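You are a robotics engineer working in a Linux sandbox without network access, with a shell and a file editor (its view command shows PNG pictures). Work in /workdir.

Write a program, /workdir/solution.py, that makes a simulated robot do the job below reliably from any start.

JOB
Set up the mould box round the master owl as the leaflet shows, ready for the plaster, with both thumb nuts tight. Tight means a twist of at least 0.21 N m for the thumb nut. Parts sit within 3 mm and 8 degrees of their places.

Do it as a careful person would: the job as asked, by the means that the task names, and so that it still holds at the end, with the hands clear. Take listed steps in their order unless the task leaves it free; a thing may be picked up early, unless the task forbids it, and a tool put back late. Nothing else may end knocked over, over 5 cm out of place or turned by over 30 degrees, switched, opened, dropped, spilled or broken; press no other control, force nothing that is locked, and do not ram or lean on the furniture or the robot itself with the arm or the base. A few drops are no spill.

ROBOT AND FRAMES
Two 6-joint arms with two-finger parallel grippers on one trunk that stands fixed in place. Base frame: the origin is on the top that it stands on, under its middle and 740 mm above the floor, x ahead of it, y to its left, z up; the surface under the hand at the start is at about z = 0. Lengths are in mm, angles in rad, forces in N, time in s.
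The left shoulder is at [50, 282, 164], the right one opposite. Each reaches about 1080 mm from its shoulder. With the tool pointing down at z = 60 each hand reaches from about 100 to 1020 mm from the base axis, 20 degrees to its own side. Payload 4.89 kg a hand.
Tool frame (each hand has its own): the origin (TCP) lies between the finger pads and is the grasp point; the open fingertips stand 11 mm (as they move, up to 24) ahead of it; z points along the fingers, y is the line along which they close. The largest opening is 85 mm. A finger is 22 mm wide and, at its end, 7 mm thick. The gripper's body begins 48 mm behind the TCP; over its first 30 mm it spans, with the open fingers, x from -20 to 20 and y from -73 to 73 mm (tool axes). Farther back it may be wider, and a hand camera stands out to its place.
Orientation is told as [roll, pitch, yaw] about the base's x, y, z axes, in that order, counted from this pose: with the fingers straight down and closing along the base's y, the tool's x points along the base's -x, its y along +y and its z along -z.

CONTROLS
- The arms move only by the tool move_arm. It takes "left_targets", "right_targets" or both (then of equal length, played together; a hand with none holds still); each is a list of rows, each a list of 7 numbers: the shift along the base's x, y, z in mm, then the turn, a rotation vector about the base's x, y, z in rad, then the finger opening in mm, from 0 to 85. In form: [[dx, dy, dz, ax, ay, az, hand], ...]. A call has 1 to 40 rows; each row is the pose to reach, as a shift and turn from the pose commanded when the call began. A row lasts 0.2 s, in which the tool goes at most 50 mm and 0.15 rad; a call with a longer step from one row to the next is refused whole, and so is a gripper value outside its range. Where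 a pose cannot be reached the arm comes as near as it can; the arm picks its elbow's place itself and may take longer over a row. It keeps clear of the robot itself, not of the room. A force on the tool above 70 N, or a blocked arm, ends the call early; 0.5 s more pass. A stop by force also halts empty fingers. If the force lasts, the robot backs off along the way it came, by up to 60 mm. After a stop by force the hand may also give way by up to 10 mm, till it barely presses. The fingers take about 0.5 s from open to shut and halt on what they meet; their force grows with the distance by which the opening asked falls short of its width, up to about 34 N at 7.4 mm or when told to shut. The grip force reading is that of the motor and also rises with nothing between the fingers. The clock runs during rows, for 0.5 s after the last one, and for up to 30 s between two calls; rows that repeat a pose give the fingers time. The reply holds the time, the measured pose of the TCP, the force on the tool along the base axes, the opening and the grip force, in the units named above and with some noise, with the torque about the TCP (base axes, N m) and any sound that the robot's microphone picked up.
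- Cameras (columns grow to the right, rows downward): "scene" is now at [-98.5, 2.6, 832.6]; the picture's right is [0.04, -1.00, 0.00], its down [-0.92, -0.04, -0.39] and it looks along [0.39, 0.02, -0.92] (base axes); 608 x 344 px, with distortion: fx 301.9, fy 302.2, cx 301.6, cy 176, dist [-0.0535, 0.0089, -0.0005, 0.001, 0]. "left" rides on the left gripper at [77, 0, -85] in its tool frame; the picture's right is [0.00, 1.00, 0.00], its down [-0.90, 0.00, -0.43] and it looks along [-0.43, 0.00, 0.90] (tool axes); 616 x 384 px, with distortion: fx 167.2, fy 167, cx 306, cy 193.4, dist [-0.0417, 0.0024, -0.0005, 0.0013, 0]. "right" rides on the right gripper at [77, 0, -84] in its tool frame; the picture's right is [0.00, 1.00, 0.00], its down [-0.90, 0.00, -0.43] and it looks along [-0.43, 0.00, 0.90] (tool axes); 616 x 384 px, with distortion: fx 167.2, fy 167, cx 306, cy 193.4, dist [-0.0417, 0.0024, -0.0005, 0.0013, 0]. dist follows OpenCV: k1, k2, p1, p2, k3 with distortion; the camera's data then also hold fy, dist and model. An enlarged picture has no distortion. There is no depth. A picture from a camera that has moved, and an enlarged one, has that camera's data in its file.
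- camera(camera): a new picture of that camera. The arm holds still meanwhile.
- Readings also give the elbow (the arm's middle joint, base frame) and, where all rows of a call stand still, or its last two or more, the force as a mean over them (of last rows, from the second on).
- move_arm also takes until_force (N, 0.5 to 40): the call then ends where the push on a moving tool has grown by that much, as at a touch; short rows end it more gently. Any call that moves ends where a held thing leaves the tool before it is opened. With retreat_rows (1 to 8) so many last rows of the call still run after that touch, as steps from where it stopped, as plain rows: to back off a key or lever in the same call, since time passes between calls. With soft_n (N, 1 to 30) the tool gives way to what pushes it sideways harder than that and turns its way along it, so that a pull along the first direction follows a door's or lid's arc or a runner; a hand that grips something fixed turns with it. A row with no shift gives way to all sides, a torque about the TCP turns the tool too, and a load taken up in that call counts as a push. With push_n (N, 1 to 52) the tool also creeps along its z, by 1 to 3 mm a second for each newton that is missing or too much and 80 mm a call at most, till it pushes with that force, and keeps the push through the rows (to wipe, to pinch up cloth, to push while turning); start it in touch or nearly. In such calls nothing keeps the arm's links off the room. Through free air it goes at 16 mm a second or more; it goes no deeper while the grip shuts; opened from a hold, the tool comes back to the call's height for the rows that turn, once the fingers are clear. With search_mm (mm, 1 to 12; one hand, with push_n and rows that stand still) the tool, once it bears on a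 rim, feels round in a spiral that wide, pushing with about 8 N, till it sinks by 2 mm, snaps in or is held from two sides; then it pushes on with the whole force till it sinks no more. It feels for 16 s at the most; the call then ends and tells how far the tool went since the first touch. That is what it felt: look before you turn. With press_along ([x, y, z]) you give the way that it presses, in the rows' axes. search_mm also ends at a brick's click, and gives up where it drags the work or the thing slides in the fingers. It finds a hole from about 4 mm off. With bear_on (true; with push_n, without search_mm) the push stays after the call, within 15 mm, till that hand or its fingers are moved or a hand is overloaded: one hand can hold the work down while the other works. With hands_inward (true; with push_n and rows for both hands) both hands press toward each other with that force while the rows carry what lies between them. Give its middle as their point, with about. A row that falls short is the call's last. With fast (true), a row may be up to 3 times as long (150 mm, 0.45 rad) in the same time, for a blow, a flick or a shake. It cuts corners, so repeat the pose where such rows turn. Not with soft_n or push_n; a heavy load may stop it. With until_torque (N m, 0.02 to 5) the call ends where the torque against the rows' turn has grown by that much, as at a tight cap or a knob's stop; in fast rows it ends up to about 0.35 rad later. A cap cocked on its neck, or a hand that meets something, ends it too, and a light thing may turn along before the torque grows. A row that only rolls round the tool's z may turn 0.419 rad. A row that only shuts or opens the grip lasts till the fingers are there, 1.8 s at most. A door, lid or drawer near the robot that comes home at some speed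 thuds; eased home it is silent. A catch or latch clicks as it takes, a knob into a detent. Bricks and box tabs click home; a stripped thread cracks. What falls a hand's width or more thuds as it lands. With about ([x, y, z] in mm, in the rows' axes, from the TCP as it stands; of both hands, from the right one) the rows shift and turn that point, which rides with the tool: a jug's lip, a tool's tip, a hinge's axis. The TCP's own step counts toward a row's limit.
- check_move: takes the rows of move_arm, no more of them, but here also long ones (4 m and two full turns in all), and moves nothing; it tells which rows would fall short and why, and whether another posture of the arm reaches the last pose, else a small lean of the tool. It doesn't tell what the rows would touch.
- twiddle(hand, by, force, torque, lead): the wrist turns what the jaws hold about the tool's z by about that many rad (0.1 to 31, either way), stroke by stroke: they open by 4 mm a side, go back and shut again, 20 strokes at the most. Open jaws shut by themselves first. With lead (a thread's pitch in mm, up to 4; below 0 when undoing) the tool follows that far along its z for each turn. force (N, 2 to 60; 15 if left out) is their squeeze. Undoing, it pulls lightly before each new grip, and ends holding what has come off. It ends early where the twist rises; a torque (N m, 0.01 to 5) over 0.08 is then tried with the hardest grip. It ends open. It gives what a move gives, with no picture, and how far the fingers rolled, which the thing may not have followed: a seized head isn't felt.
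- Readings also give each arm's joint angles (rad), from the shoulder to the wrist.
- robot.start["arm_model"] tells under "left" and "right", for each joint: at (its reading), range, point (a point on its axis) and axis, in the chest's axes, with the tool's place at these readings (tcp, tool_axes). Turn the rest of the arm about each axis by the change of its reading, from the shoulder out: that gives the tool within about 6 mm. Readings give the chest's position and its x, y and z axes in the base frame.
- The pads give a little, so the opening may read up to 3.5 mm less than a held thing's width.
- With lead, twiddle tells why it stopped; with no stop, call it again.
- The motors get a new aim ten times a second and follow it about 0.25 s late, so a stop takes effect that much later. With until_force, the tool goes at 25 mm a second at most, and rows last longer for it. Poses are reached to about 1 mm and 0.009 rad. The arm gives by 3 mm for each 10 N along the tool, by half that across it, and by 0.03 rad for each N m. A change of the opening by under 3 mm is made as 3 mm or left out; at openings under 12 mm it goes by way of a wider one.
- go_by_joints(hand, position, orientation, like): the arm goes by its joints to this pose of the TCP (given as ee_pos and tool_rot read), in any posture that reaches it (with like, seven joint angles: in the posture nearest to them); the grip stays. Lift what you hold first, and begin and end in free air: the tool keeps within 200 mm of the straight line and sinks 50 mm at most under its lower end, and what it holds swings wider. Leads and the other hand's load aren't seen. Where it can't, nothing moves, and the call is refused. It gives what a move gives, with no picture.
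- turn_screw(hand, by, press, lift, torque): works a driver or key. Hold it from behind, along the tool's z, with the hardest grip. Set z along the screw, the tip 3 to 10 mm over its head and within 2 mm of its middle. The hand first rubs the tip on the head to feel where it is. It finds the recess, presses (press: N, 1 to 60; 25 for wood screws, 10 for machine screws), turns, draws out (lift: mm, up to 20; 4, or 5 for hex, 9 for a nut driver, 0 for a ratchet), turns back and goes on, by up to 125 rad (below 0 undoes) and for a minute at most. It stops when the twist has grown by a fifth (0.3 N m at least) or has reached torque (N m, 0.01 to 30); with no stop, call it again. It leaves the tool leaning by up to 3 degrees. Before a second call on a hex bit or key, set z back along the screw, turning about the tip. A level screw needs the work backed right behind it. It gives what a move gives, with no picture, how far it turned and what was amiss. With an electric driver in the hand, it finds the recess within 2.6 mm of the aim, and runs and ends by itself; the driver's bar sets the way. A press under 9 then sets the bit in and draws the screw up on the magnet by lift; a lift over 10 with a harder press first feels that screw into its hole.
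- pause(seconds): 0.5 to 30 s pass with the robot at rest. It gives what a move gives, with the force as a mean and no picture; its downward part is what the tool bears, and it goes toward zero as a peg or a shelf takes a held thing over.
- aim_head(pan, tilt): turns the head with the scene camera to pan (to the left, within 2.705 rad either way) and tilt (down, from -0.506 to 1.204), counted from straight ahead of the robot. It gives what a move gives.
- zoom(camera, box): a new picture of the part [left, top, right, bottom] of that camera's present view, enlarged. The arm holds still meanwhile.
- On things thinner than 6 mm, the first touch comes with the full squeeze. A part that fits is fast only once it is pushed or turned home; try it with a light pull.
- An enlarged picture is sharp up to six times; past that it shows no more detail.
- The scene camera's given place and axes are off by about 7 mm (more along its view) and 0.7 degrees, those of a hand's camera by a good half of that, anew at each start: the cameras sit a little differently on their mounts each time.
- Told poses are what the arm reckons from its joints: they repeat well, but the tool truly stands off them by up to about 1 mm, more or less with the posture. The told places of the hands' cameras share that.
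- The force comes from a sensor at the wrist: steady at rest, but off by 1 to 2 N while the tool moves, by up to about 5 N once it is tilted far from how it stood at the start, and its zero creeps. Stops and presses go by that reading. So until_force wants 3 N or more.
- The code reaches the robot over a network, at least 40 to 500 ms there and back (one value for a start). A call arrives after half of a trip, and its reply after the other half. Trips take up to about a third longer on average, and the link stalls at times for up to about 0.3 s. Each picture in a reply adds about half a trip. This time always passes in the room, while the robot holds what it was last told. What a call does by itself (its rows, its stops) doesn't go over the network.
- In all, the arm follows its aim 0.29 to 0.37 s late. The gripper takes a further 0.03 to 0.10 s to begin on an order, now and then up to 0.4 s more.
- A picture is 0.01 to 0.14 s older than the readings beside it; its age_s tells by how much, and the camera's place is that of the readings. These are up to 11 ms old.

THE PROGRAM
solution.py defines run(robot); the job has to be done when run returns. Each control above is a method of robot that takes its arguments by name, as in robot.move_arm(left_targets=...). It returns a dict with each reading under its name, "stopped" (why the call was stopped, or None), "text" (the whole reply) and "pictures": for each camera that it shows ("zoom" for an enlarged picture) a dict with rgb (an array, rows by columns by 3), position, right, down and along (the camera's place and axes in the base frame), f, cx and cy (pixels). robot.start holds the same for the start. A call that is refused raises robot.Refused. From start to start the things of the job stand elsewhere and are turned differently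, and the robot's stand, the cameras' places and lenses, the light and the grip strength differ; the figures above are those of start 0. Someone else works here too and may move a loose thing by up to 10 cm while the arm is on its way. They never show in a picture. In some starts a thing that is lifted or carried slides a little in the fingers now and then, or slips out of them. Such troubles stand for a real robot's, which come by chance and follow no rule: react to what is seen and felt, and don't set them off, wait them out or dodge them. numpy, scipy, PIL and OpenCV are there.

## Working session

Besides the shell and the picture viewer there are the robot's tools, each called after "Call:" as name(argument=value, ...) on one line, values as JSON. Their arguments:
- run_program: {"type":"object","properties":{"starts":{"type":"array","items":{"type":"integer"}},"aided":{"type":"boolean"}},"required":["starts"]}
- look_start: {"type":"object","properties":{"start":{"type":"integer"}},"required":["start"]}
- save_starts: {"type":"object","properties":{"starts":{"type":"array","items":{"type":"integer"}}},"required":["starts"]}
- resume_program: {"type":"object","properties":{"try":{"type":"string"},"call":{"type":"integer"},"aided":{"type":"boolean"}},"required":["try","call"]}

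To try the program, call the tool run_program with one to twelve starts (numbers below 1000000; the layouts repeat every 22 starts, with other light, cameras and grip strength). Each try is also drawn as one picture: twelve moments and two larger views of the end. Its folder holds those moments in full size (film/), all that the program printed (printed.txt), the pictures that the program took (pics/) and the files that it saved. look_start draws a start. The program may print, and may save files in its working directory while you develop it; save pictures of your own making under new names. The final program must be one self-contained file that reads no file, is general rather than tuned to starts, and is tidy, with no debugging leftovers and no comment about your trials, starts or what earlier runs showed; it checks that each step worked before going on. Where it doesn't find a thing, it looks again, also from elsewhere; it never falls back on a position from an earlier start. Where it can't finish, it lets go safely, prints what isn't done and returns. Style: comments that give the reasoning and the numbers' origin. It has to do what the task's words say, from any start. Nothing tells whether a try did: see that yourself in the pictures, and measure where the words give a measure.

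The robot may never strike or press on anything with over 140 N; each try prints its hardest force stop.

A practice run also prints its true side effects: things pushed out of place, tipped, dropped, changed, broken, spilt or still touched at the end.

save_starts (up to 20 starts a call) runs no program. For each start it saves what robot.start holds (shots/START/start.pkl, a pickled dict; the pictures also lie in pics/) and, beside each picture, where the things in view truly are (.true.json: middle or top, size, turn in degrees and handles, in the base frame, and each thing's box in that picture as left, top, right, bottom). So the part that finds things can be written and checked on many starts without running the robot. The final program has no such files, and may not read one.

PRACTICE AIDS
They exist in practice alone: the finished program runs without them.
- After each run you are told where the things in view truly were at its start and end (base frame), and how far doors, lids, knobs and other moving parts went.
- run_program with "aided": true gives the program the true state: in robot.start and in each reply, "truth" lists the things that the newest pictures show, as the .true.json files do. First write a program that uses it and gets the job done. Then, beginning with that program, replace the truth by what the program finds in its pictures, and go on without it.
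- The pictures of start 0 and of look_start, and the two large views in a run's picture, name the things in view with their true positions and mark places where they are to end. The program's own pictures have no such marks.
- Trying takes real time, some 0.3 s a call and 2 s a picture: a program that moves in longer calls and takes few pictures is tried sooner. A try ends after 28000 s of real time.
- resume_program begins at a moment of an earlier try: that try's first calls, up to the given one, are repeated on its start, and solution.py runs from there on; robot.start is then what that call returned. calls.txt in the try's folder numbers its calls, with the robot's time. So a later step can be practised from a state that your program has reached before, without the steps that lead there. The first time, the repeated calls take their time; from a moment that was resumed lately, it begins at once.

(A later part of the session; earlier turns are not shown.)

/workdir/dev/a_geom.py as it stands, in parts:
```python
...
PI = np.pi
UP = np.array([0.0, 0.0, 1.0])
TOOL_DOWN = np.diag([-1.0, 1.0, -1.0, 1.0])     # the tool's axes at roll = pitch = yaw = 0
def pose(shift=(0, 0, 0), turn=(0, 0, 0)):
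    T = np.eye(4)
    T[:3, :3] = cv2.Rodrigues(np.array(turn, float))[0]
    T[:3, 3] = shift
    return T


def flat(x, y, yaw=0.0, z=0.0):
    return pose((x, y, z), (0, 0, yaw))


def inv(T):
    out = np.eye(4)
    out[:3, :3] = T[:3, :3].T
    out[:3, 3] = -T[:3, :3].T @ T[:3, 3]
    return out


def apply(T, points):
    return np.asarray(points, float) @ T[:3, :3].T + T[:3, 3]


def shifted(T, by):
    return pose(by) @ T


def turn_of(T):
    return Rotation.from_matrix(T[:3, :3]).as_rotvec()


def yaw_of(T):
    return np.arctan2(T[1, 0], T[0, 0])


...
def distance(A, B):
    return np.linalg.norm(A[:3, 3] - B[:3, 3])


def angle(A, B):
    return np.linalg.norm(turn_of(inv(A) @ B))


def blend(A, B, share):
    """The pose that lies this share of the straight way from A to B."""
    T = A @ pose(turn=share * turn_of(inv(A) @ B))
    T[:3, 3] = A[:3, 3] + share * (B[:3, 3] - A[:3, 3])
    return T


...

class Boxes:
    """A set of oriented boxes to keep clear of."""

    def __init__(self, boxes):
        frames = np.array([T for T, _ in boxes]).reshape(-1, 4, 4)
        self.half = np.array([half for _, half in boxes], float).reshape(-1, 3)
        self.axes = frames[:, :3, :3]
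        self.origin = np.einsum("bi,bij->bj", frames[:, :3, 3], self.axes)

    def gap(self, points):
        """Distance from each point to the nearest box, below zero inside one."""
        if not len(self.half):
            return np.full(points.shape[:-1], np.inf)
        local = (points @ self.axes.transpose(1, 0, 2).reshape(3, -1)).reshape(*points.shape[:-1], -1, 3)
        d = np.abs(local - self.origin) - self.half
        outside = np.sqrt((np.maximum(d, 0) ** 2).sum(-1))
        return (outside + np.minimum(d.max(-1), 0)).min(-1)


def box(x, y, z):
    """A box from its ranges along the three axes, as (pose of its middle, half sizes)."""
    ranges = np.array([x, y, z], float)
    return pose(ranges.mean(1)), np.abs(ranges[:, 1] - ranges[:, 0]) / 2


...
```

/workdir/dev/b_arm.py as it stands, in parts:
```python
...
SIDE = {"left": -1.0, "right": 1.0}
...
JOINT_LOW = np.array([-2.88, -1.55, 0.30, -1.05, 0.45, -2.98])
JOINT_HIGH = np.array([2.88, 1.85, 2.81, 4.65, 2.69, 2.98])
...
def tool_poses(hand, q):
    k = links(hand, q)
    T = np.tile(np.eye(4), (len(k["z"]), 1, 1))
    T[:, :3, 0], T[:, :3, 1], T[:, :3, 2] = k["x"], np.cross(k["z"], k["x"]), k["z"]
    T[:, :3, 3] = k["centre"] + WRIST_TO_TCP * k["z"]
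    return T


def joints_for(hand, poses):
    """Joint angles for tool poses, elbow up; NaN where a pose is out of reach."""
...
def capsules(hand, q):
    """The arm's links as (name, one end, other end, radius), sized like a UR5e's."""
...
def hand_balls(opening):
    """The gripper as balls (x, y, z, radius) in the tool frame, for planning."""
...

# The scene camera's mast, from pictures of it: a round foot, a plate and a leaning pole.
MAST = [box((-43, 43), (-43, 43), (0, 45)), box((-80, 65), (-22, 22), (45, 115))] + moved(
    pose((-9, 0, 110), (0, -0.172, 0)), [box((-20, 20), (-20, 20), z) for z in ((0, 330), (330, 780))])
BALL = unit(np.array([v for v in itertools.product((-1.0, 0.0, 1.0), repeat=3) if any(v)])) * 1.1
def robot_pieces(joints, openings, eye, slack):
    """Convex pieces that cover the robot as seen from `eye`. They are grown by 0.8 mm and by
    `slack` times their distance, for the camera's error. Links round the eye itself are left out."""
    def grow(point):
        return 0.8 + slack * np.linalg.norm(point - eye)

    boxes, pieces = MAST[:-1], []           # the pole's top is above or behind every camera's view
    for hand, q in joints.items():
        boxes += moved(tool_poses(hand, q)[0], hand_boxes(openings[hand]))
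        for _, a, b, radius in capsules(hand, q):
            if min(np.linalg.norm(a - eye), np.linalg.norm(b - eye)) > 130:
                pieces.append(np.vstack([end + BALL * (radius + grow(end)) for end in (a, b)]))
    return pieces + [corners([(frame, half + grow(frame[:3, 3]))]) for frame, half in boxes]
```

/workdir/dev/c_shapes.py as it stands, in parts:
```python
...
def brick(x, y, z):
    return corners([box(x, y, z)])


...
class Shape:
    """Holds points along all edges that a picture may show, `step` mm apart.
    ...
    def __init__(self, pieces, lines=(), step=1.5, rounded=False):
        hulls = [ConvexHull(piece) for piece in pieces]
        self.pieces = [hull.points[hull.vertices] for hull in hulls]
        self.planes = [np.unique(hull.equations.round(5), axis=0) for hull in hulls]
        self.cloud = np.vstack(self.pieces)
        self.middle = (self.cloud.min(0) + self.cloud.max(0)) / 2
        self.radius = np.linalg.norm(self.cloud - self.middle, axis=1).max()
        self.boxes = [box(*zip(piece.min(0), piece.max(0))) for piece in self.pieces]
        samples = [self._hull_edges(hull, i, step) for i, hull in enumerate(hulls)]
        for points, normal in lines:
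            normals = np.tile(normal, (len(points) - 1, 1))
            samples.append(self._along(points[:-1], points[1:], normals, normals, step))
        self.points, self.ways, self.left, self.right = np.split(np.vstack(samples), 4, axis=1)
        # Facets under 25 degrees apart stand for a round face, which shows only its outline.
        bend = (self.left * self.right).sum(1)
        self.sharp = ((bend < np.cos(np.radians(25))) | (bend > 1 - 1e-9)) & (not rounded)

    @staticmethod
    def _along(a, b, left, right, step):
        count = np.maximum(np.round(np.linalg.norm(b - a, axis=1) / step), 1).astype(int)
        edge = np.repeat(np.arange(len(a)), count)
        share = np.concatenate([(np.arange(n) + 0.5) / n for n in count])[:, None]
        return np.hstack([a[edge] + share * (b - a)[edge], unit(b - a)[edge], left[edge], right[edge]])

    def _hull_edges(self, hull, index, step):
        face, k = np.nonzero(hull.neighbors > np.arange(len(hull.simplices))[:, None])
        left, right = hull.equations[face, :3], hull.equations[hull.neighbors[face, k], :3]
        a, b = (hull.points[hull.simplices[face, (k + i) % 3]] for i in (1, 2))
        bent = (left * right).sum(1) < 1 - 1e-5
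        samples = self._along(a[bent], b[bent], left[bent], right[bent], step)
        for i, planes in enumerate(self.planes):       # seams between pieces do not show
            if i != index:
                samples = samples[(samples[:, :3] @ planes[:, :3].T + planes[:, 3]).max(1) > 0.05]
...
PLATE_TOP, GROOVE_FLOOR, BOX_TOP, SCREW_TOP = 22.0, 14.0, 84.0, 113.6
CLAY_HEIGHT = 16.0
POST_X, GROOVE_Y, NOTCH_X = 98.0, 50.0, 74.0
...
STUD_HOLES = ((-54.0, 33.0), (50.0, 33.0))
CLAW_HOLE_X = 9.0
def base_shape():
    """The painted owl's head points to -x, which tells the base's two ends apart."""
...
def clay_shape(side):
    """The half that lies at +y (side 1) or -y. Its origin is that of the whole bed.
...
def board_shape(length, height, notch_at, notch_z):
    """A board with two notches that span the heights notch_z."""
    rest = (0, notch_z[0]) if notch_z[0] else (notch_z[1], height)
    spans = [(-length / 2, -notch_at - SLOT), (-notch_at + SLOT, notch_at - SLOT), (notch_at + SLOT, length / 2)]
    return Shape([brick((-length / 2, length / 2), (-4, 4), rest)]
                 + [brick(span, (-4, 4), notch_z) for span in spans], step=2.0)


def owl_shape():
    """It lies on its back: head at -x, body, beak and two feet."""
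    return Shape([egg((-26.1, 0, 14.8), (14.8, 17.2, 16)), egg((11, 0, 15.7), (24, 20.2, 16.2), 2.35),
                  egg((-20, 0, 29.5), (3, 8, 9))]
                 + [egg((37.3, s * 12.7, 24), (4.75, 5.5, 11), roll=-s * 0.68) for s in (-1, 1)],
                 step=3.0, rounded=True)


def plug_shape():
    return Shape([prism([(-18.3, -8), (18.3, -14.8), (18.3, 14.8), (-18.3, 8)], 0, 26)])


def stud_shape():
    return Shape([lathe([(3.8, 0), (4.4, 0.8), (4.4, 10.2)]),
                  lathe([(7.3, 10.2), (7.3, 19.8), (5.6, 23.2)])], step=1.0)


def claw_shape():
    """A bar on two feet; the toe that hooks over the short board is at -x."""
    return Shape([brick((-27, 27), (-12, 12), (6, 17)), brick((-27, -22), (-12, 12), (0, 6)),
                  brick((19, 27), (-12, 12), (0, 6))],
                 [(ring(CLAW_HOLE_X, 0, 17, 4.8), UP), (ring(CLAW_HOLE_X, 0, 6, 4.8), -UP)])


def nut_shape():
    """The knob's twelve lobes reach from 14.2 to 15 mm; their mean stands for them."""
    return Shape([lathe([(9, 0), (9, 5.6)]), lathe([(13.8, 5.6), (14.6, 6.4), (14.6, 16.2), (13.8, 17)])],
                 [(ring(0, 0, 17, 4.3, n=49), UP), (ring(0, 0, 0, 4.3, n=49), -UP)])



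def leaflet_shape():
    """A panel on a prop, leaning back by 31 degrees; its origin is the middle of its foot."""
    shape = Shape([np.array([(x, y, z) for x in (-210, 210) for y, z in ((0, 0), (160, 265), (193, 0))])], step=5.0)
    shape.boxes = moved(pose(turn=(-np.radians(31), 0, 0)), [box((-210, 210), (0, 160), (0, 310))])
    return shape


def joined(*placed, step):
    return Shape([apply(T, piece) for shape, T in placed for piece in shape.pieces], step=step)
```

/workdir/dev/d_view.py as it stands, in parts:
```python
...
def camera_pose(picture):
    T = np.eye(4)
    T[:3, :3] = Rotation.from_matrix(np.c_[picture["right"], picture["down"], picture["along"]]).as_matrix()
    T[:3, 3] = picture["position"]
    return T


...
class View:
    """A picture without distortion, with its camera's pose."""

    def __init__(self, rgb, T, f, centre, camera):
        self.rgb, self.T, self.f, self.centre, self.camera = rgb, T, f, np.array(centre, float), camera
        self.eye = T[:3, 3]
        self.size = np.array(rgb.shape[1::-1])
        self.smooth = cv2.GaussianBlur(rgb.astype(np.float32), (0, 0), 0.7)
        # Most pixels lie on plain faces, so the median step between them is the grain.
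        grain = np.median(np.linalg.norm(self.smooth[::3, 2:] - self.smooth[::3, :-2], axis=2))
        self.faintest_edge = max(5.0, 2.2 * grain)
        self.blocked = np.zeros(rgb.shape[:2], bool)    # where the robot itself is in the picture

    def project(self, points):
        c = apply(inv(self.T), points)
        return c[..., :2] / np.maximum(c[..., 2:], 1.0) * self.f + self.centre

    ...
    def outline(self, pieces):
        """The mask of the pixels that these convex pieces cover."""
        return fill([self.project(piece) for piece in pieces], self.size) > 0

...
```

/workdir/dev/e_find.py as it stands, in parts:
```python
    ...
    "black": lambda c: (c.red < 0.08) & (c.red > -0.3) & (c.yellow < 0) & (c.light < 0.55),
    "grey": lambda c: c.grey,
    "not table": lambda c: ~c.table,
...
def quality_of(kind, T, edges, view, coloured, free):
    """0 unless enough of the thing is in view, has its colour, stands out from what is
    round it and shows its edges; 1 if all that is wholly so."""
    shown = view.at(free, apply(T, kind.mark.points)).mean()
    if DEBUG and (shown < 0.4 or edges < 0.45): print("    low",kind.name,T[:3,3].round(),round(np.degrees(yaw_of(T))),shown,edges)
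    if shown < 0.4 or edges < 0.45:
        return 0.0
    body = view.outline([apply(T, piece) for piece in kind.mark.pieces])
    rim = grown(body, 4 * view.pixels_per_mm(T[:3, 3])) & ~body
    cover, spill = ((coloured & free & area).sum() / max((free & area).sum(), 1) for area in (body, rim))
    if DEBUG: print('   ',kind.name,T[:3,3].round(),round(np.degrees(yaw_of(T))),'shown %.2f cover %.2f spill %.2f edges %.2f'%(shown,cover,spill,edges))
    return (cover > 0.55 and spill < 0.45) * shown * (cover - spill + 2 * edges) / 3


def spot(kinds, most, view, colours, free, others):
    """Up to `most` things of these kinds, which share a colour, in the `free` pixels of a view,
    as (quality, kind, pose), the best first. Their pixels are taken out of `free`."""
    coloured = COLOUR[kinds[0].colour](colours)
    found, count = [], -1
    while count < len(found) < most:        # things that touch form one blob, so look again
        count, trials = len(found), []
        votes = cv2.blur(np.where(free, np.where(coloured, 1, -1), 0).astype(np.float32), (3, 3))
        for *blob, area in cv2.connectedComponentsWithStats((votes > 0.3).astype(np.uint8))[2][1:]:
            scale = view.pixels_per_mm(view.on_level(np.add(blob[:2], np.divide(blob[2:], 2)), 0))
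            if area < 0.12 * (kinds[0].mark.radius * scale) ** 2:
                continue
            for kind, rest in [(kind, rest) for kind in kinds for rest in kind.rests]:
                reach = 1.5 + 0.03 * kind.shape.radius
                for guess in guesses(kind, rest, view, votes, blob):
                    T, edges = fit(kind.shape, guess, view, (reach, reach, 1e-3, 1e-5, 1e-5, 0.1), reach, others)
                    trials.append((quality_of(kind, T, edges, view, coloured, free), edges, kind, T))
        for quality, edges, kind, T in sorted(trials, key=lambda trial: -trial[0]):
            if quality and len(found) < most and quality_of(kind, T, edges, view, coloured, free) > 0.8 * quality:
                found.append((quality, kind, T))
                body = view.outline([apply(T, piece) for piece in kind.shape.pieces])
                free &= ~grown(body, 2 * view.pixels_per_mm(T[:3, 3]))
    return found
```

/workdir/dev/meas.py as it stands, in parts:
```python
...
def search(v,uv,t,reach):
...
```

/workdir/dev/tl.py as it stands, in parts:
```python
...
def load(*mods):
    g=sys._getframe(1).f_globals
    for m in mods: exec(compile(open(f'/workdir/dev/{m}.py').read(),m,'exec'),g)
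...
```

View /tmp/a.png

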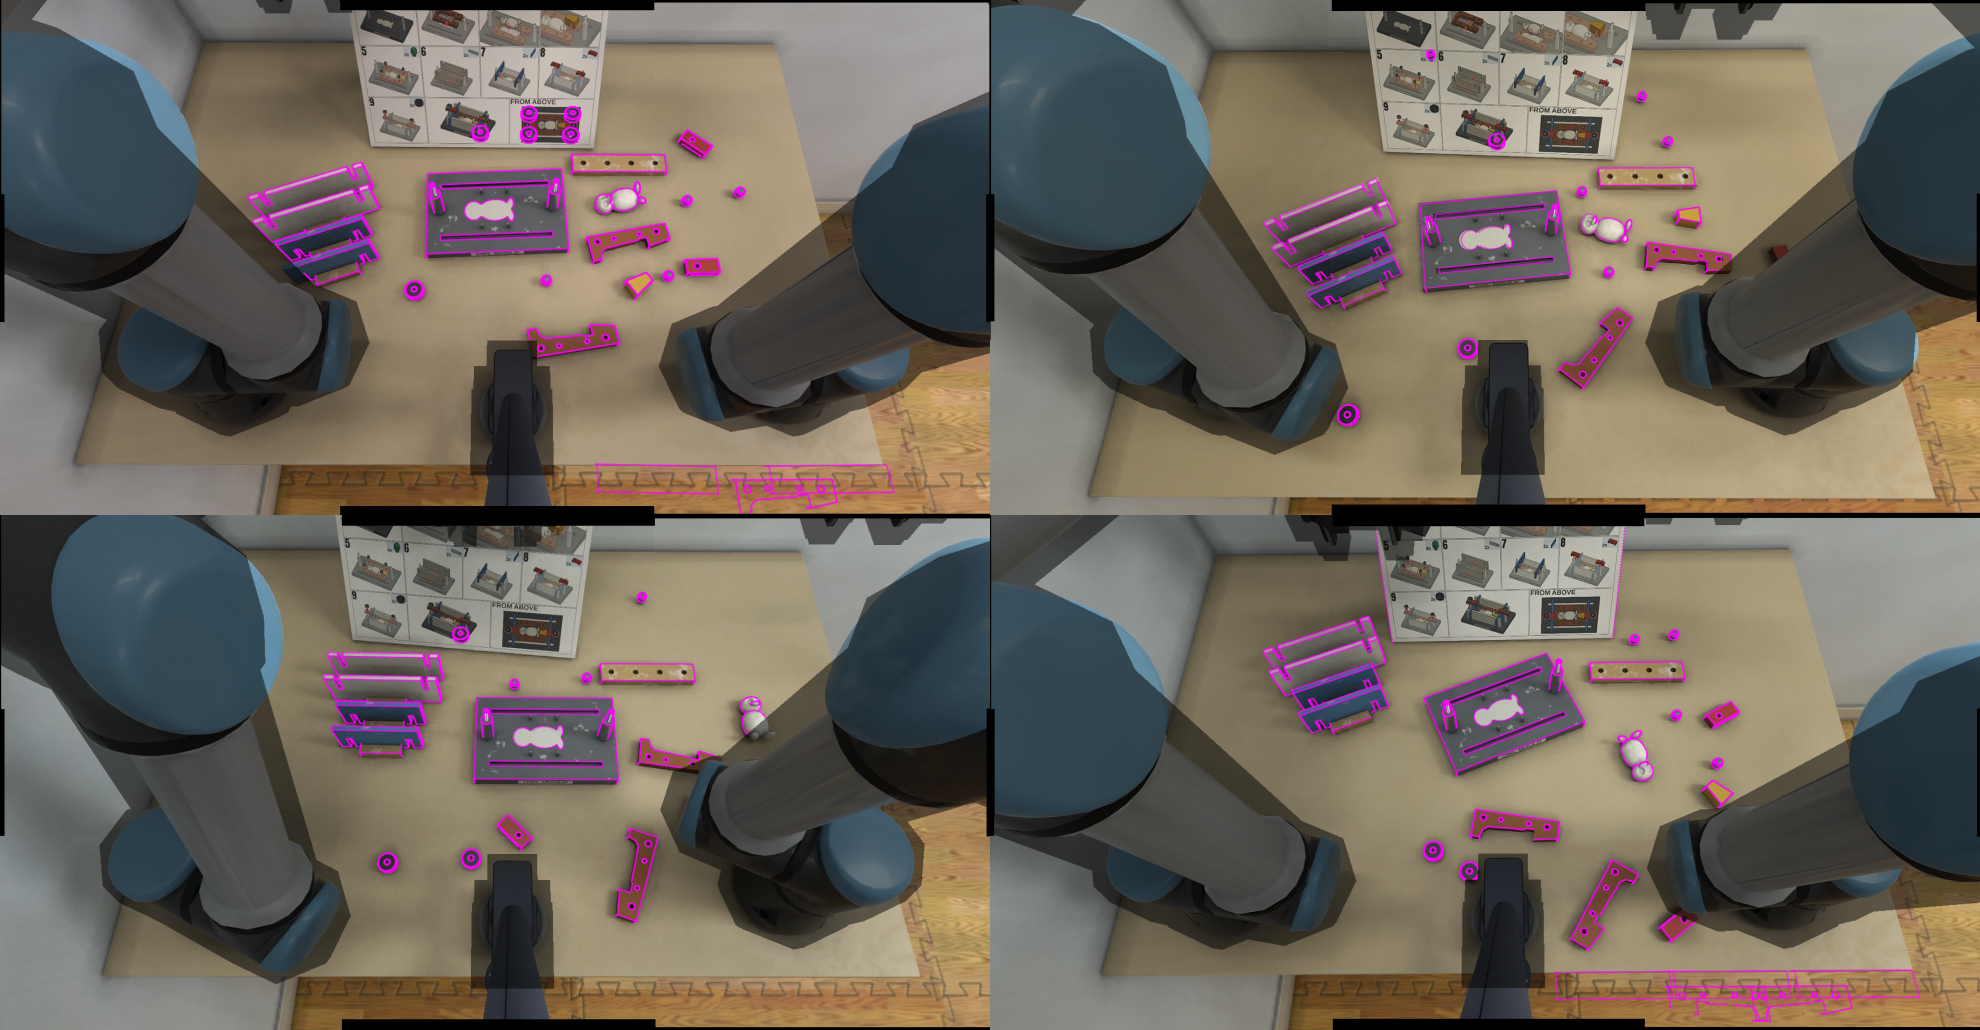

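```bash
cd /workdir/dev; cat xlib.py | head -60; python - <<'EOF'
import pickle
s=pickle.load(open('/workdir/shots/0/start.pkl','rb'))
print({k:(v if k not in('rgb',) else v.shape) for k,v in s['pictures']['right'].items()})
EOF
grep -m3 -i "until_force" ../runs/006_start0/calls.txt | cut -c1-300; ls ../runs/006_start0
```

```text
import numpy as np, time, pickle
from scipy.spatial.transform import Rotation as Rot
from PIL import Image
R0=np.diag([-1.,1,-1])
def rot_of(rpy): return Rot.from_euler('xyz',rpy).as_matrix()@R0
class X:
    def __init__(s,robot):
        s.r=robot; s.last=robot.start; s.g={'left':85,'right':85}; s.n=0
    def pose(s,h): return np.array(s.last[h+'_ee_pos']),rot_of(s.last[h+'_tool_rot'])
    def rows(s,h,p,rpy,g=None,step=45):
        p0,Ra=s.pose(h); d=np.array(p,float)-p0
        rv=Rot.from_matrix(rot_of(rpy)@Ra.T).as_rotvec()
        n=int(max(1,np.ceil(np.linalg.norm(d)/step),np.ceil(np.linalg.norm(rv)/.14)))
        g=s.g[h] if g is None else g
        return [[*map(float,d*i/n),*map(float,rv*i/n),g] for i in range(1,n+1)]
    def go(s,h,p,rpy,g=None,step=45,**k):
        rows=s.rows(h,p,rpy,g,step); s.g[h]=rows[-1][6]
        t=time.time()
        s.last=s.r.move_arm(**{h+'_targets':rows},**k)
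        print('go',h,p,np.round(rpy,2),'->',s.last[h+'_ee_pos'],s.last[h+'_tool_rot'],s.last[h+'_joint angles'],'F',s.last[h+'_force'],s.last[h+'_grip_width'],s.last['stopped'],list(s.last.get('pictures',{})),'t',s.last['time'],round(time.time()-t,2))
        return s.last
    def save(s,name,p):
        Image.fromarray(p['rgb']).save(name+'.png')
        q={k:v for k,v in p.items() if k!='rgb'}; q['state']={k:v for k,v in s.last.items() if k not in('pictures','truth','text')}
        pickle.dump(q,open(name+'.pkl','wb'))
    def zoom(s,name,cam,box):
        t=time.time()
        p=s.r.zoom(camera=cam,box=[int(b) for b in box])['pictures']['zoom']; s.save(name,p); print('zoom',name,p['f'],round(time.time()-t,2)); return p
    def cam(s,name,cam):
        t=time.time()
        p=s.r.camera(camera=cam)['pictures'][cam]; s.save(name,p); print('cam',name,round(time.time()-t,2)); return p
def proj(pic,P,dist=True):
    d=np.atleast_2d(np.array(P,float))-pic['position']
    z=d@pic['along']; a=d@pic['right']/z; b=d@pic['down']/z
    if 'dist' in pic and dist:
        k1,k2,p1,p2,k3=pic['dist']; r=a*a+b*b; s=1+k1*r+k2*r*r+k3*r**3
        a,b=a*s+2*p1*a*b+p2*(r+2*a*a),b*s+p1*(r+2*b*b)+2*p2*a*b
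    return np.c_[a*pic['f']+pic['cx'],b*pic.get('fy',pic['f'])+pic['cy']]
def handcam(x,h):
    s=x.r.start; p=s['pictures'][h]; Rs=rot_of(s[h+'_tool_rot']); ps=np.array(s[h+'_ee_pos'])
    pp,R=x.pose(h); T=R@Rs.T
    q=dict(p); q['position']=pp+T@(np.array(p['position'])-ps)
    for k in('right','down','along'): q[k]=T@np.array(p[k])
    return q
def zoom_at(x,name,h,c,rad):
    cam=handcam(x,h)
    P=np.array(c,float)+np.array([[i,j,k] for i in(-1,1) for j in(-1,1) for k in(-1,1)])*rad
    uv=proj(cam,P); lo=np.maximum(uv.min(0),0); hi=np.minimum(uv.max(0),[616,384])
    return x.zoom(name,h,[lo[0],lo[1],hi[0],hi[1]])
def view(x,name,h,c,rad,yaw,z,back=0,pitch=0):
    # put the camera 'back' mm behind the point c (along the yaw direction)
    R=rot_of([0,pitch,yaw]); d=np.array([np.cos(yaw),np.sin(yaw),0])
    campos=np.array([c[0],c[1],z])-back*d
    p=campos-R@np.array([77,0,-85])
    x.go(h,np.round(p,1),[0,pitch,yaw])
    return zoom_at(x,name,h,c,np.array(rad))
{'position': array([ 448.1, -195.1,  435.6]), 'right': array([-1.3e-03,  1.0e+00, -7.0e-04]), 'down': array([0.9024, 0.0015, 0.4309]), 'along': array([ 0.4309, -0.    , -0.9024]), 'f': 167.2, 'cx': 306.0, 'cy': 193.4, 'fy': 167.0, 'dist': array([-0.0417,  0.0024, -0.0005,  0.0013,  0.    ]), 'model': 'radial', 'age_s': 0.104, 'rgb': (384, 616, 3)}
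calls.txt
film
film.png
log.pkl
pics
printed.txt
solution.py
```

```bash
cd /workdir/dev; python - <<'EOF'
s=open('a_geom.py').read()
a=s.index('class Boxes:')
s=s[:a]+'''def box(x, y, z, round_=False):
    """A box from its ranges along the three axes, as (pose of its middle, half sizes, round).
    A round one stands for the upright cylinder in it."""
    ranges = np.array([x, y, z], float)
    return pose(ranges.mean(1)), np.abs(ranges[:, 1] - ranges[:, 0]) / 2, round_


def moved(T, boxes):
    return [(T @ frame, half, round_) for frame, half, round_ in boxes]


CUBE = np.array(list(itertools.product((-1.0, 1.0), repeat=3)))


def corners(frame, half, _=False):
    return apply(frame, CUBE * half)


class Boxes:
    """A set of boxes to keep clear of."""

    FAR = 60.0      # no margin that is asked for is as wide as this

    def __init__(self, boxes):
        frames = np.array([frame for frame, _, _ in boxes]).reshape(-1, 4, 4)
        self.half = np.array([half for _, half, _ in boxes]).reshape(-1, 3)
        self.round = np.array([round_ for _, _, round_ in boxes], bool)
        self.axes, self.middle = frames[:, :3, :3], frames[:, :3, 3]
        self.extent = np.einsum("bij,bj->bi", np.abs(self.axes), self.half)

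    def gap(self, balls):
        """For each row of balls (x, y, z, radius), its least distance to a box; below zero inside one."""
        points, radii = balls[..., :3], balls[..., 3]
        reach = self.extent + self.FAR + radii.max()
        near = ((points.min((0, 1)) < self.middle + reach) & (points.max((0, 1)) > self.middle - reach)).all(1)
        least = np.full(len(balls), self.FAR)
        for i in np.nonzero(near)[0]:
            local = np.abs((points - self.middle[i]) @ self.axes[i])
            x, y, z = np.moveaxis(local - self.half[i], -1, 0)
            across = np.hypot(local[..., 0], local[..., 1]) - self.half[i, 0] if self.round[i] else beyond(x, y)
            least = np.minimum(least, (beyond(across, z) - radii).min(1))
        return least


def beyond(a, b):
    """The distance from a corner's inside, for a point that lies a and b beyond its two faces."""
    return np.where((a > 0) & (b > 0), np.hypot(a, b), np.maximum(a, b))
'''
open('a_geom.py','w').write(s)

s=open('b_arm.py').read()
s=s.replace("MAST = [box((-43, 43), (-43, 43), (0, 45)),","MAST = [box((-46, 46), (-46, 46), (0, 45), True),")
s=s.replace("[box((-20, 20), (-20, 20), z) for z","[box((-20, 20), (-20, 20), z, True) for z")
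s=s.replace("[corners([(frame, half + grow(frame[:3, 3]))]) for frame, half in boxes]","[corners(frame, half + grow(frame[:3, 3])) for frame, half, _ in boxes]")
s=s.replace('''

# The scene camera's mast''','''

def link_balls(links_):
    """Capsules as rows of balls, at most a radius apart."""
    return np.stack([np.c_[a + share * (b - a), np.full(len(a), radius)] for _, a, b, radius in links_
                     for share in np.linspace(0, 1, int(np.linalg.norm(b[0] - a[0]) / radius) + 2)], 1)


def carried(tools, balls):
    """Balls that ride with the tool, one row of them for each tool pose."""
    points = balls[:, :3] @ tools[:, :3, :3].transpose(0, 2, 1) + tools[:, None, :3, 3]
    return np.concatenate([points, np.broadcast_to(balls[:, 3:], (*points.shape[:2], 1))], 2)


def link_gap(balls, links_):
    """For each row of balls, its least distance to these capsules."""
    least = np.inf
    for _, a, b, radius in links_:
        offset, axis = balls[..., :3] - a[:, None], (b - a)[:, None]
        share = np.clip((offset * axis).sum(2) / (axis * axis).sum(2), 0, 1)
        gaps = np.linalg.norm(offset - share[..., None] * axis, axis=2) - radius - balls[..., 3]
        least = np.minimum(least, gaps.min(1))
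    return least


# The scene camera's mast''')
open('b_arm.py','w').write(s)

s=open('c_shapes.py').read()
s=s.replace("return corners([box(x, y, z)])","return corners(*box(x, y, z))")
s=s.replace('''        self.boxes = [box(*zip(piece.min(0), piece.max(0))) for piece in self.pieces]
''','''        self.boxes = [self._box_round(piece) for piece in self.pieces]
''')
s=s.replace('''    @staticmethod
    def _along(''','''    @staticmethod
    def _box_round(piece):
        low, high = piece.min(0), piece.max(0)
        radii = np.linalg.norm((piece - (low + high) / 2)[:, :2], axis=1)
        return box(*zip(low, high), round_=radii.max() < 0.51 * (high - low)[:2].min())

    @staticmethod
    def _along(''')
s=s.replace("((0, 0), (160, 265), (193, 0))","((0, 3), (160, 265), (193, 3))")
open('c_shapes.py','w').write(s)

s=open('d_view.py').read()
s=s.replace('''    def __init__(self, rgb, T, f, centre, camera):
        self.rgb, self.T, self.f, self.centre, self.camera = rgb, T, f, np.array(centre, float), camera
        self.eye = T[:3, 3]
''','''    def __init__(self, rgb, T, f, centre):
        self.rgb, self.T, self.f, self.centre = rgb, T, f, np.array(centre, float)
''')
s=s.replace('''    def project(self, points):''','''    @property
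    def eye(self):
        return self.T[:3, 3]

    def project(self, points):''')
open('d_view.py','w').write(s)

s=open('e_find.py').read()
s=s.replace('''    if DEBUG and (shown < 0.4 or edges < 0.45): print("    low",kind.name,T[:3,3].round(),round(np.degrees(yaw_of(T))),shown,edges)\n''','')
s='\n'.join(l for l in s.split('\n') if 'DEBUG' not in l)
s=s.replace("def spot(kinds, most, view, colours, free, others):","LEVEL = (1e-3, 1e-5, 1e-5)      # doubt about the height and tilt of a thing that rests on the table\n\n\ndef spot(kinds, most, view, colours, free, others, level=LEVEL):")
s=s.replace("(reach, reach, 1e-3, 1e-5, 1e-5, 0.1), reach, others)","(reach, reach, *level, 0.1), reach, others)")
s=s.replace("if quality and len(found) < most and","if quality > 0.5 and len(found) < most and")
s=s.replace('''"grey": lambda c: c.grey,''','''"grey": lambda c: c.grey & (c.yellow < -0.11),''')
open('e_find.py','w').write(s)
EOF
cat > f_parts.py <<'EOF'

# ----------------------------------------------------------------------------
# The things of the job, how each is held, and where the leaflet puts it.
# ----------------------------------------------------------------------------

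class Kind:
    """period: the turn after which the thing looks the same.
    mark: the part of the shape that has its colour, if not all.
    grips: (x, y, height of the fingertips, width, turn); at turn 0 the fingers close along y.
    lean: how far the hand may lean when it seats the thing.
    entry: how far above its seat the thing first meets what guides it.
    drop: how far above its seat it has to be let go."""

    def __init__(self, name, shape, colour=None, period=2 * PI, turns=None, mark=None,
                 grips=(), lean=0.0, entry=0.0, drop=0.0):
        self.name, self.shape, self.colour, self.period = name, shape, colour, period
        self.turns, self.mark = turns or (0, period), mark or shape
        self.grips, self.lean, self.entry, self.drop = grips, lean, entry, drop
        self.rests = [np.eye(4)]
        self.alike = [flat(0, 0, yaw) for yaw in np.arange(0, 2 * PI - 1e-6, period)]
        _, spread = np.unique(np.round(shape.points / 20), axis=0, return_index=True)
        self.balls = np.c_[shape.points[spread], np.full(len(spread), 3.0)]

    def like(self, T, other):
        """Of the poses that look the same as T, the one nearest to `other`."""
        yaw = yaw_of(inv(T) @ other)
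        return T @ flat(0, 0, yaw if self.period == ROUND else self.period * np.round(yaw / self.period))


ROUND = PI / 6                  # a turned part is tried in twelve turns
CLAYS = [Kind("clay half", clay_shape(side), "clay", lean=0.55, entry=14,
              grips=[(x, side * y, 3, width, 0) for x, y, width in ((0, 33.6, 23), (-27, 32.6, 25))])
         for side in (1, -1)]
# The fingertips have to stay above the clay, so the owl falls the last few millimetres.
OWL = Kind("owl", owl_shape(), "white", lean=0.0, entry=16, drop=4, grips=[(7, 0, 13, 39.2, 0)])
PLUG = Kind("plug", plug_shape(), "yellow", lean=0.0, entry=16,
            grips=[(-4, 0, 17.5, 25.4, 0), (0, 0, 17.5, 36.6, PI / 2)])
STUD = Kind("stud", stud_shape(), "green", ROUND, entry=10.2, grips=[(0, 0, 11.7, 14.8, 0)])
LONG_BOARD = Kind("long board", board_shape(190, 70, NOTCH_X, (39, 70)), "white", PI, lean=0.55, entry=24,
                  grips=[(x, 0, 48, 8, 0) for x in (0, 35)])
# Gripped in its middle, a short board would put a finger too near the post.
SHORT_BOARD = Kind("short board", board_shape(140, 62, GROOVE_Y, (0, 31)), "blue", PI, lean=0.55, entry=62,
                   grips=[(x, 0, 40, 8, 0) for x in (26,)])
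CLAW = Kind("claw", claw_shape(), "red", lean=0.27, entry=SCREW_TOP - BOX_TOP + 6,
            grips=[(3, 0, 7.5, 24, 0), (0, 0, 7.5, 54, PI / 2)])
NUT = Kind("thumb nut", nut_shape(), "black", ROUND, entry=SCREW_TOP - 95, grips=[(0, 0, 6.5, 29.5, 0)])

BASE = Kind("base", base_shape(), "grey")
BLOCK = Kind("stud block", Shape([brick((-85, 85), (-18, 18), (0, 16))], step=3.0), "wood", PI)
RACK = Kind("rack", Shape([brick((-35, 35), (-90, 90), (0, 18))], step=3.0))
RACK_SLOTS = [(kind, flat(0, y, 0, 6)) for kind, y in
              ((LONG_BOARD, 69), (LONG_BOARD, 23), (SHORT_BOARD, -23), (SHORT_BOARD, -69))]
# The white boards are too like the table, so the rack is found with all four by the blue ones.
FULL_RACK = Kind("rack", joined((RACK.shape, np.eye(4)), *((kind.shape, T) for kind, T in RACK_SLOTS), step=3.0),
                 "blue", mark=joined(*((kind.shape, T) for kind, T in RACK_SLOTS[2:]), step=6.0))
# The leaflet faces the robot, and only its lower part is seen against the table.
LEAFLET = Kind("leaflet", leaflet_shape(), "not table", turns=(-2.4, -0.7), mark=Shape(
    [np.array([(x, y, z) for x in (-210, 210) for y, z in ((0, 3), (114, 190), (5, 3))])], step=9.0))


class Thing:
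    """T is its pose, or None while that is not known; seat is where it belongs on the base."""

    def __init__(self, kind, seat=None, hosts=()):
        self.kind, self.seat, self.hosts = kind, seat, hosts
        self.T, self.done = None, False


def parts_in_order():
    """The parts in the order of the leaflet's steps, with their seats as its top view shows."""
    clays = [Thing(kind, flat(0, 0, 0, PLATE_TOP)) for kind in CLAYS]
    studs = [Thing(STUD, flat(x, side * y, 0, PLATE_TOP + CLAY_HEIGHT - STUD.entry), [clay])
             for clay, side in zip(clays, (1, -1)) for x, y in STUD_HOLES]
    long_boards = [Thing(LONG_BOARD, flat(0, y, 0, GROOVE_FLOOR)) for y in (GROOVE_Y, -GROOVE_Y)]
    return (clays + [Thing(OWL, flat(-12, 0, 0, PLATE_TOP)), Thing(PLUG, flat(50.3, 0, 0, PLATE_TOP))]
            + studs + long_boards
            + [Thing(SHORT_BOARD, flat(x, 0, PI / 2, PLATE_TOP), long_boards) for x in (NOTCH_X, -NOTCH_X)]
            + [Thing(CLAW, flat(0, 0, yaw) @ flat(POST_X - CLAW_HOLE_X, 0, 0, BOX_TOP - 6)) for yaw in (0, PI)]
            + [Thing(NUT, flat(x, 0, 0, 95)) for x in (POST_X, -POST_X)])
EOF
cat > g_rig.py <<'EOF'

# ----------------------------------------------------------------------------
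# The robot: readings, pictures and moves that keep clear of all that is known.
# ----------------------------------------------------------------------------

class Trouble(Exception):
    """A step did not work out; it may be tried again."""


# The robot stops by itself about 40 mm short of its other arm and 20 to 36 mm short of
# its own shoulder, as measured with check_move against the bodies above.
OTHER_ARM_MARGIN, OWN_ARM_MARGIN = 42.0, 34.0
ROOM_MARGIN = 12.0              # to walls, leaflet and mast, whose places are known to some 5 mm
TRAVEL_MARGIN = 20.0            # to things, on the way, where rows cut corners
TRAVEL_HEIGHT = 50.0            # over the owl, the tallest thing that may lie about unnoticed
LEVERS = np.array([700, 700, 600, 350, 300, 100])       # mm that the hand moves for each rad of a joint


class Arm:
    def __init__(self, hand, start):
        self.hand = hand
        self.read(start)
        self.opening, self.held, self.grip = 85.0, None, None
        self.lens = start["pictures"][hand]
        self.camera = inv(self.tool) @ camera_pose(self.lens)
        self.mount = np.eye(4)      # the camera's true pose, counted from the told one

    def read(self, reply):
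        position, turn, joints, self.width = (
            reply[f"{self.hand}_{name}"] for name in ("ee_pos", "tool_rot", "joint angles", "grip_width"))
        self.tool = pose(position, Rotation.from_euler("xyz", turn).as_rotvec()) @ TOOL_DOWN
        self.q = np.delete(joints, 2)       # the third of the seven readings is no joint

    def balls(self, opening=None):
        """The hand with what it holds."""
        balls = hand_balls(self.opening if opening is None else opening)
        if self.held:
            balls = np.vstack([balls, carried(self.grip[None], self.held.kind.balls)[0]])
        return balls


class Rig:
    def __init__(self, robot):
        self.robot = robot
        self.arms = {hand: Arm(hand, robot.start) for hand in SIDE}
        self.scene_lens, self.scene_error = robot.start["pictures"]["scene"], np.eye(4)
        self.things, self.walls = [], []
        self.random = np.random.default_rng(0)

    def other(self, arm):
        return self.arms["left" if arm.hand == "right" else "right"]

    def call(self, control, **arguments):
        try:
            reply = getattr(self.robot, control)(**arguments)
        except self.robot.Refused as refusal:
            raise Trouble(f"{control} was refused: {refusal}") from None
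        for arm in self.arms.values():
            if arm.hand + "_ee_pos" in reply:
                arm.read(reply)
            if arm.held:
                arm.held.T = arm.tool @ arm.grip
        return reply

    # Pictures.

    def placed(self, but=None):
        """The things whose place is known and that are in no hand."""
        held = [arm.held for arm in self.arms.values()]
        return [thing for thing in self.things if thing.T is not None and thing is not but and thing not in held]

    def block_robot(self, view, slack):
        joints, openings = ({hand: getattr(arm, name) for hand, arm in self.arms.items()} for name in ("q", "width"))
        view.blocked = view.outline(robot_pieces(joints, openings, view.eye, slack)) | (view.rgb.max(2) == 0)
        return view

    def zoom(self, camera, lens, T, points, tiles=1):
        """Enlarged pictures that together show these points from the camera pose T."""
        c = apply(inv(T), points)
        ideal = np.clip(c[:, :2] / np.maximum(c[:, 2:], 10), -2.2, 2.2)
        square = (ideal ** 2).sum(1, keepdims=True)
        pixels = ideal * (1 + lens["dist"][0] * square + lens["dist"][1] * square ** 2) * lens["f"]
        size, least = np.array(lens["rgb"].shape[1::-1]), np.array([64, 40])
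        pixels = np.clip(pixels + (lens["cx"], lens["cy"]), 0, size)
        span = np.maximum(np.ptp(pixels, axis=0), least)
        low = np.clip((pixels.min(0) + pixels.max(0) - span) / 2, 0, size - span)
        boxes = [np.r_[np.floor(low + span * tile / tiles), np.ceil(low + span * np.add(tile, 1) / tiles)]
                 for tile in itertools.product(range(tiles), repeat=2)]
        return [self.call("zoom", camera=camera, box=np.minimum(b, np.r_[size, size]).astype(int).tolist())
                ["pictures"]["zoom"] for b in boxes]

    def hand_view(self, arm, points):
        picture, = self.zoom(arm.hand, arm.lens, arm.tool @ arm.camera @ arm.mount, points)
        view = View(picture["rgb"], camera_pose(picture) @ arm.mount, picture["f"], (picture["cx"], picture["cy"]))
        return self.block_robot(view, 0.008)

    def scene_view(self, points):
        """Three by three enlarged pictures, put together: about one pixel to the millimetre.
        They all look the same way and differ only in scale and centre."""
        tiles = self.zoom("scene", self.scene_lens, camera_pose(self.scene_lens), points, tiles=3)
        f = np.median([tile["f"] for tile in tiles])
        lows = [-np.array([tile["cx"], tile["cy"]]) * f / tile["f"] for tile in tiles]
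        highs = [low + np.array(tile["rgb"].shape[1::-1]) * f / tile["f"] for low, tile in zip(lows, tiles)]
        corner = np.min(lows, 0)
        width, height = (np.max(highs, 0) - corner).astype(int)
        rgb = np.zeros((height, width, 3), np.uint8)
        for low, tile in zip(lows, tiles):
            cv2.warpAffine(tile["rgb"], np.c_[np.eye(2) * f / tile["f"], low - corner], (width, height), rgb,
                           cv2.INTER_LINEAR, cv2.BORDER_TRANSPARENT)
        return self.block_robot(View(rgb, self.scene_error @ camera_pose(tiles[0]), f, -corner), 0.014)

    # Clearances: how many mm are left beyond the margin, for each row of joint angles.

    def obstacles(self, but=None):
        """What has to be passed with a wide berth, and what the fingers may come close to."""
        room, things = self.walls + MAST, []
        for thing in self.placed(but):
            (room if thing.kind is LEAFLET else things).extend(moved(thing.T, thing.kind.shape.boxes))
        return Boxes(room), Boxes(things)

    @staticmethod
    def clearance(hand, q, balls, obstacles):
        """Columns: the arm to the room and to itself; the hand to things; the hand's height."""
        room, things = obstacles
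        parts = capsules(hand, q)
        links_, held = link_balls(parts[2:]), carried(tool_poses(hand, q), balls)
        own = np.minimum(link_gap(held, parts[:4] + parts[5:6]), link_gap(link_balls(parts[7:]), parts[:4]))
        wide = np.minimum.reduce([room.gap(links_), things.gap(links_), room.gap(held),
                                  (links_[..., 2] - links_[..., 3]).min(1)])
        return np.c_[np.minimum(own - OWN_ARM_MARGIN, wide - ROOM_MARGIN), things.gap(held),
                     (held[..., 2] - held[..., 3]).min(1)]

    def apart(self, arm, q, balls, other_q):
        """The clearance to the other arm when that stands at other_q."""
        other = self.other(arm)
        tool = tool_poses(other.hand, other_q)
        body = np.concatenate([link_balls(capsules(arm.hand, q)[2:]), carried(tool_poses(arm.hand, q), balls)], 1)
        its_balls = carried(tool, other.balls())[0]
        its_hand = Boxes([(tool[0] @ pose((20, 0, -60)), np.array([80.0, 75.0, 85.0]), False)]
                         + [box(*zip(its_balls[:, :3].min(0), its_balls[:, :3].max(0)))] * bool(other.held))
        return np.minimum(link_gap(body, capsules(other.hand, other_q)), its_hand.gap(body)) - OTHER_ARM_MARGIN

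    # Ways from one posture to another.

    def route(self, arm, goal, opening):
        """Joint angles to pass through: straight, else over the top, else by a random search."""
        obstacles, balls, other_q = self.obstacles(), arm.balls(opening), self.other(arm).q
        ends = np.array([arm.q, goal])

        def spare(q):
            margins = (0, TRAVEL_MARGIN, TRAVEL_HEIGHT)
            return np.c_[self.clearance(arm.hand, q, balls, obstacles) - margins, self.apart(arm, q, balls, other_q)]

        # An end may lie within the margins; the way then has to leave them steadily.
        at_ends = np.minimum(spare(ends), 0) - 0.5

        def free(a, b):
            q = np.linspace(a, b, int(np.abs((b - a) * LEVERS).max() / 12) + 2)
            gone = np.abs((q[:, None] - ends) * LEVERS).max(2)
            allowed = np.minimum((at_ends + 0.1 * gone[..., None]).min(1), 0)
            return all((spare(q[i::4]) >= allowed[i::4]).all() for i in (2, 0, 1, 3) if i < len(q))

        if free(*ends):
            return list(ends)
        tools = tool_poses(arm.hand, ends)
        for height in (160, 220, 300, 400):
            over = joints_for(arm.hand, [shifted(T, UP * max(height - T[2, 3], 0)) for T in tools])
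            way = [ends[0], *over, ends[1]]
            if not np.isnan(over).any() and all(free(a, b) for a, b in zip(way, way[1:])):
                return way
        return self.random_route(ends, free)

    def random_route(self, ends, free):
        """Grows a tree of free steps from each end until they meet (RRT-Connect), then cuts it short."""
        trees = [[[end]] for end in ends]       # each branch is held as its whole way from the root

        def grow(tree, aim):
            way = min(tree, key=lambda way: np.linalg.norm((aim - way[-1]) * LEVERS))
            step = way[-1] + (aim - way[-1]) * min(1, 150 / max(np.linalg.norm((aim - way[-1]) * LEVERS), 1e-9))
            if free(way[-1], step):
                tree.append(way + [step])
                return tree[-1]
            return None

        for i in range(600):
            aim = self.random.normal(ends[self.random.integers(2)], (0.5, 0.4, 0.4, 0.4, 0.15, 0.8))
            mine = grow(trees[i % 2], np.clip(aim, JOINT_LOW, JOINT_HIGH))
            while mine and (theirs := grow(trees[1 - i % 2], mine[-1])):
                if np.allclose(theirs[-1], mine[-1]):
                    rest = (mine + theirs[::-1])[::-1 if i % 2 else 1]
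                    way = rest[:1]
                    while len(rest) > 1:
                        rest = rest[next((j for j in range(len(rest) - 1, 1, -1) if free(rest[0], rest[j])), 1):]
                        way.append(rest[0])
                    return way
        raise Trouble("no free way was found")

    # Moves.

    def follow(self, arm, poses, opening=None, **options):
        """Takes the tool through poses that are at most a row apart; returns the last reply.
        The rows count from the measured pose, which takes up the arm's own small error."""
        arm.opening = arm.opening if opening is None else opening
        start = arm.tool
        while poses:
            rows, poses = poses[:22], poses[22:]        # 22 rows turn by less than half a turn
            targets = [[*(T[:3, 3] - start[:3, 3]), *turn_of(T @ inv(start)), arm.opening] for T in rows]
            reply = self.call("move_arm", **{arm.hand + "_targets": np.round(targets, 5).tolist()}, **options)
            if reply["stopped"]:
                break
            start = rows[-1]
        return reply

    def line(self, arm, goal, step=40.0, **options):
        rows = int(max(distance(arm.tool, goal) / step, angle(arm.tool, goal) / 0.13)) + 1
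        return self.follow(arm, [blend(arm.tool, goal, i / rows) for i in range(1, rows + 1)] + [goal], **options)

    def arrive(self, arm, goal, reply):
        if reply["stopped"] or distance(arm.tool, goal) > 6 or angle(arm.tool, goal) > 0.04:
            raise Trouble(f"the {arm.hand} arm did not get there: {reply['stopped']}")

    def move(self, arm, goal, **options):
        """A straight move through free air."""
        self.arrive(arm, goal, self.line(arm, goal, **options))

    def travel(self, arm, goal, opening=None):
        """Goes round all obstacles to these joint angles."""
        way = self.route(arm, goal, max(arm.width, opening or 0))
        poses = []
        for a, b in zip(way, way[1:]):
            fine = tool_poses(arm.hand, np.linspace(a, b, 11))
            rows = 10 * max(max(distance(A, B) / 45, angle(A, B) / 0.135) for A, B in zip(fine, fine[1:]))
            rows = int(max(rows, np.abs(b - a).max() / 0.2)) + 1
            # Each corner is repeated, so that the arm, which lags, does not cut it.
            poses += [*tool_poses(arm.hand, np.linspace(a, b, rows + 1)[1:]), fine[-1]]
        self.arrive(arm, poses[-1], self.follow(arm, poses, opening))

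    def set_fingers(self, arm, opening):
        return self.follow(arm, [arm.tool], opening)

    def parking(self, arm):
        """Postures for an idle arm, the handiest first: raised, with the tool down and swung
        outward or inward; then with the arm bolt upright, which clears the table round its foot."""
        folded = [(pan, -0.1, 1.6, 1.5, PI / 2, 0) for pan in (-0.45, -0.2, -0.05, 0.1, -0.9, -1.4, 0.4, 0.8)]
        upright = [(pan, -0.15, 0.5, 0.35, PI / 2, 0) for pan in (0, -0.6, 0.6, -1.2, 1.2, -1.8, 1.8, -2.3, -2.8)]
        q = np.array(folded + upright)
        spare = self.clearance(arm.hand, q, arm.balls(), self.obstacles())
        return q[(spare > (8, TRAVEL_MARGIN, TRAVEL_HEIGHT)).all(1)]

    def park(self, arm, q=None):
        q = next(iter(self.parking(arm)), arm.q) if q is None else q
        if np.abs(q - arm.q).max() > 0.03:
            self.travel(arm, q)

    def go(self, arm, q, park, opening=None):
        """Sends the other arm to `park` and this one to q; if this one is in the way, it yields first."""
        other = self.other(arm)
        if self.apart(arm, arm.q[None], arm.balls(), park)[0] < 0:
            self.park(arm)
        self.park(other, park)
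        self.travel(arm, q, opening)
EOF
```

```text
(no output)
```

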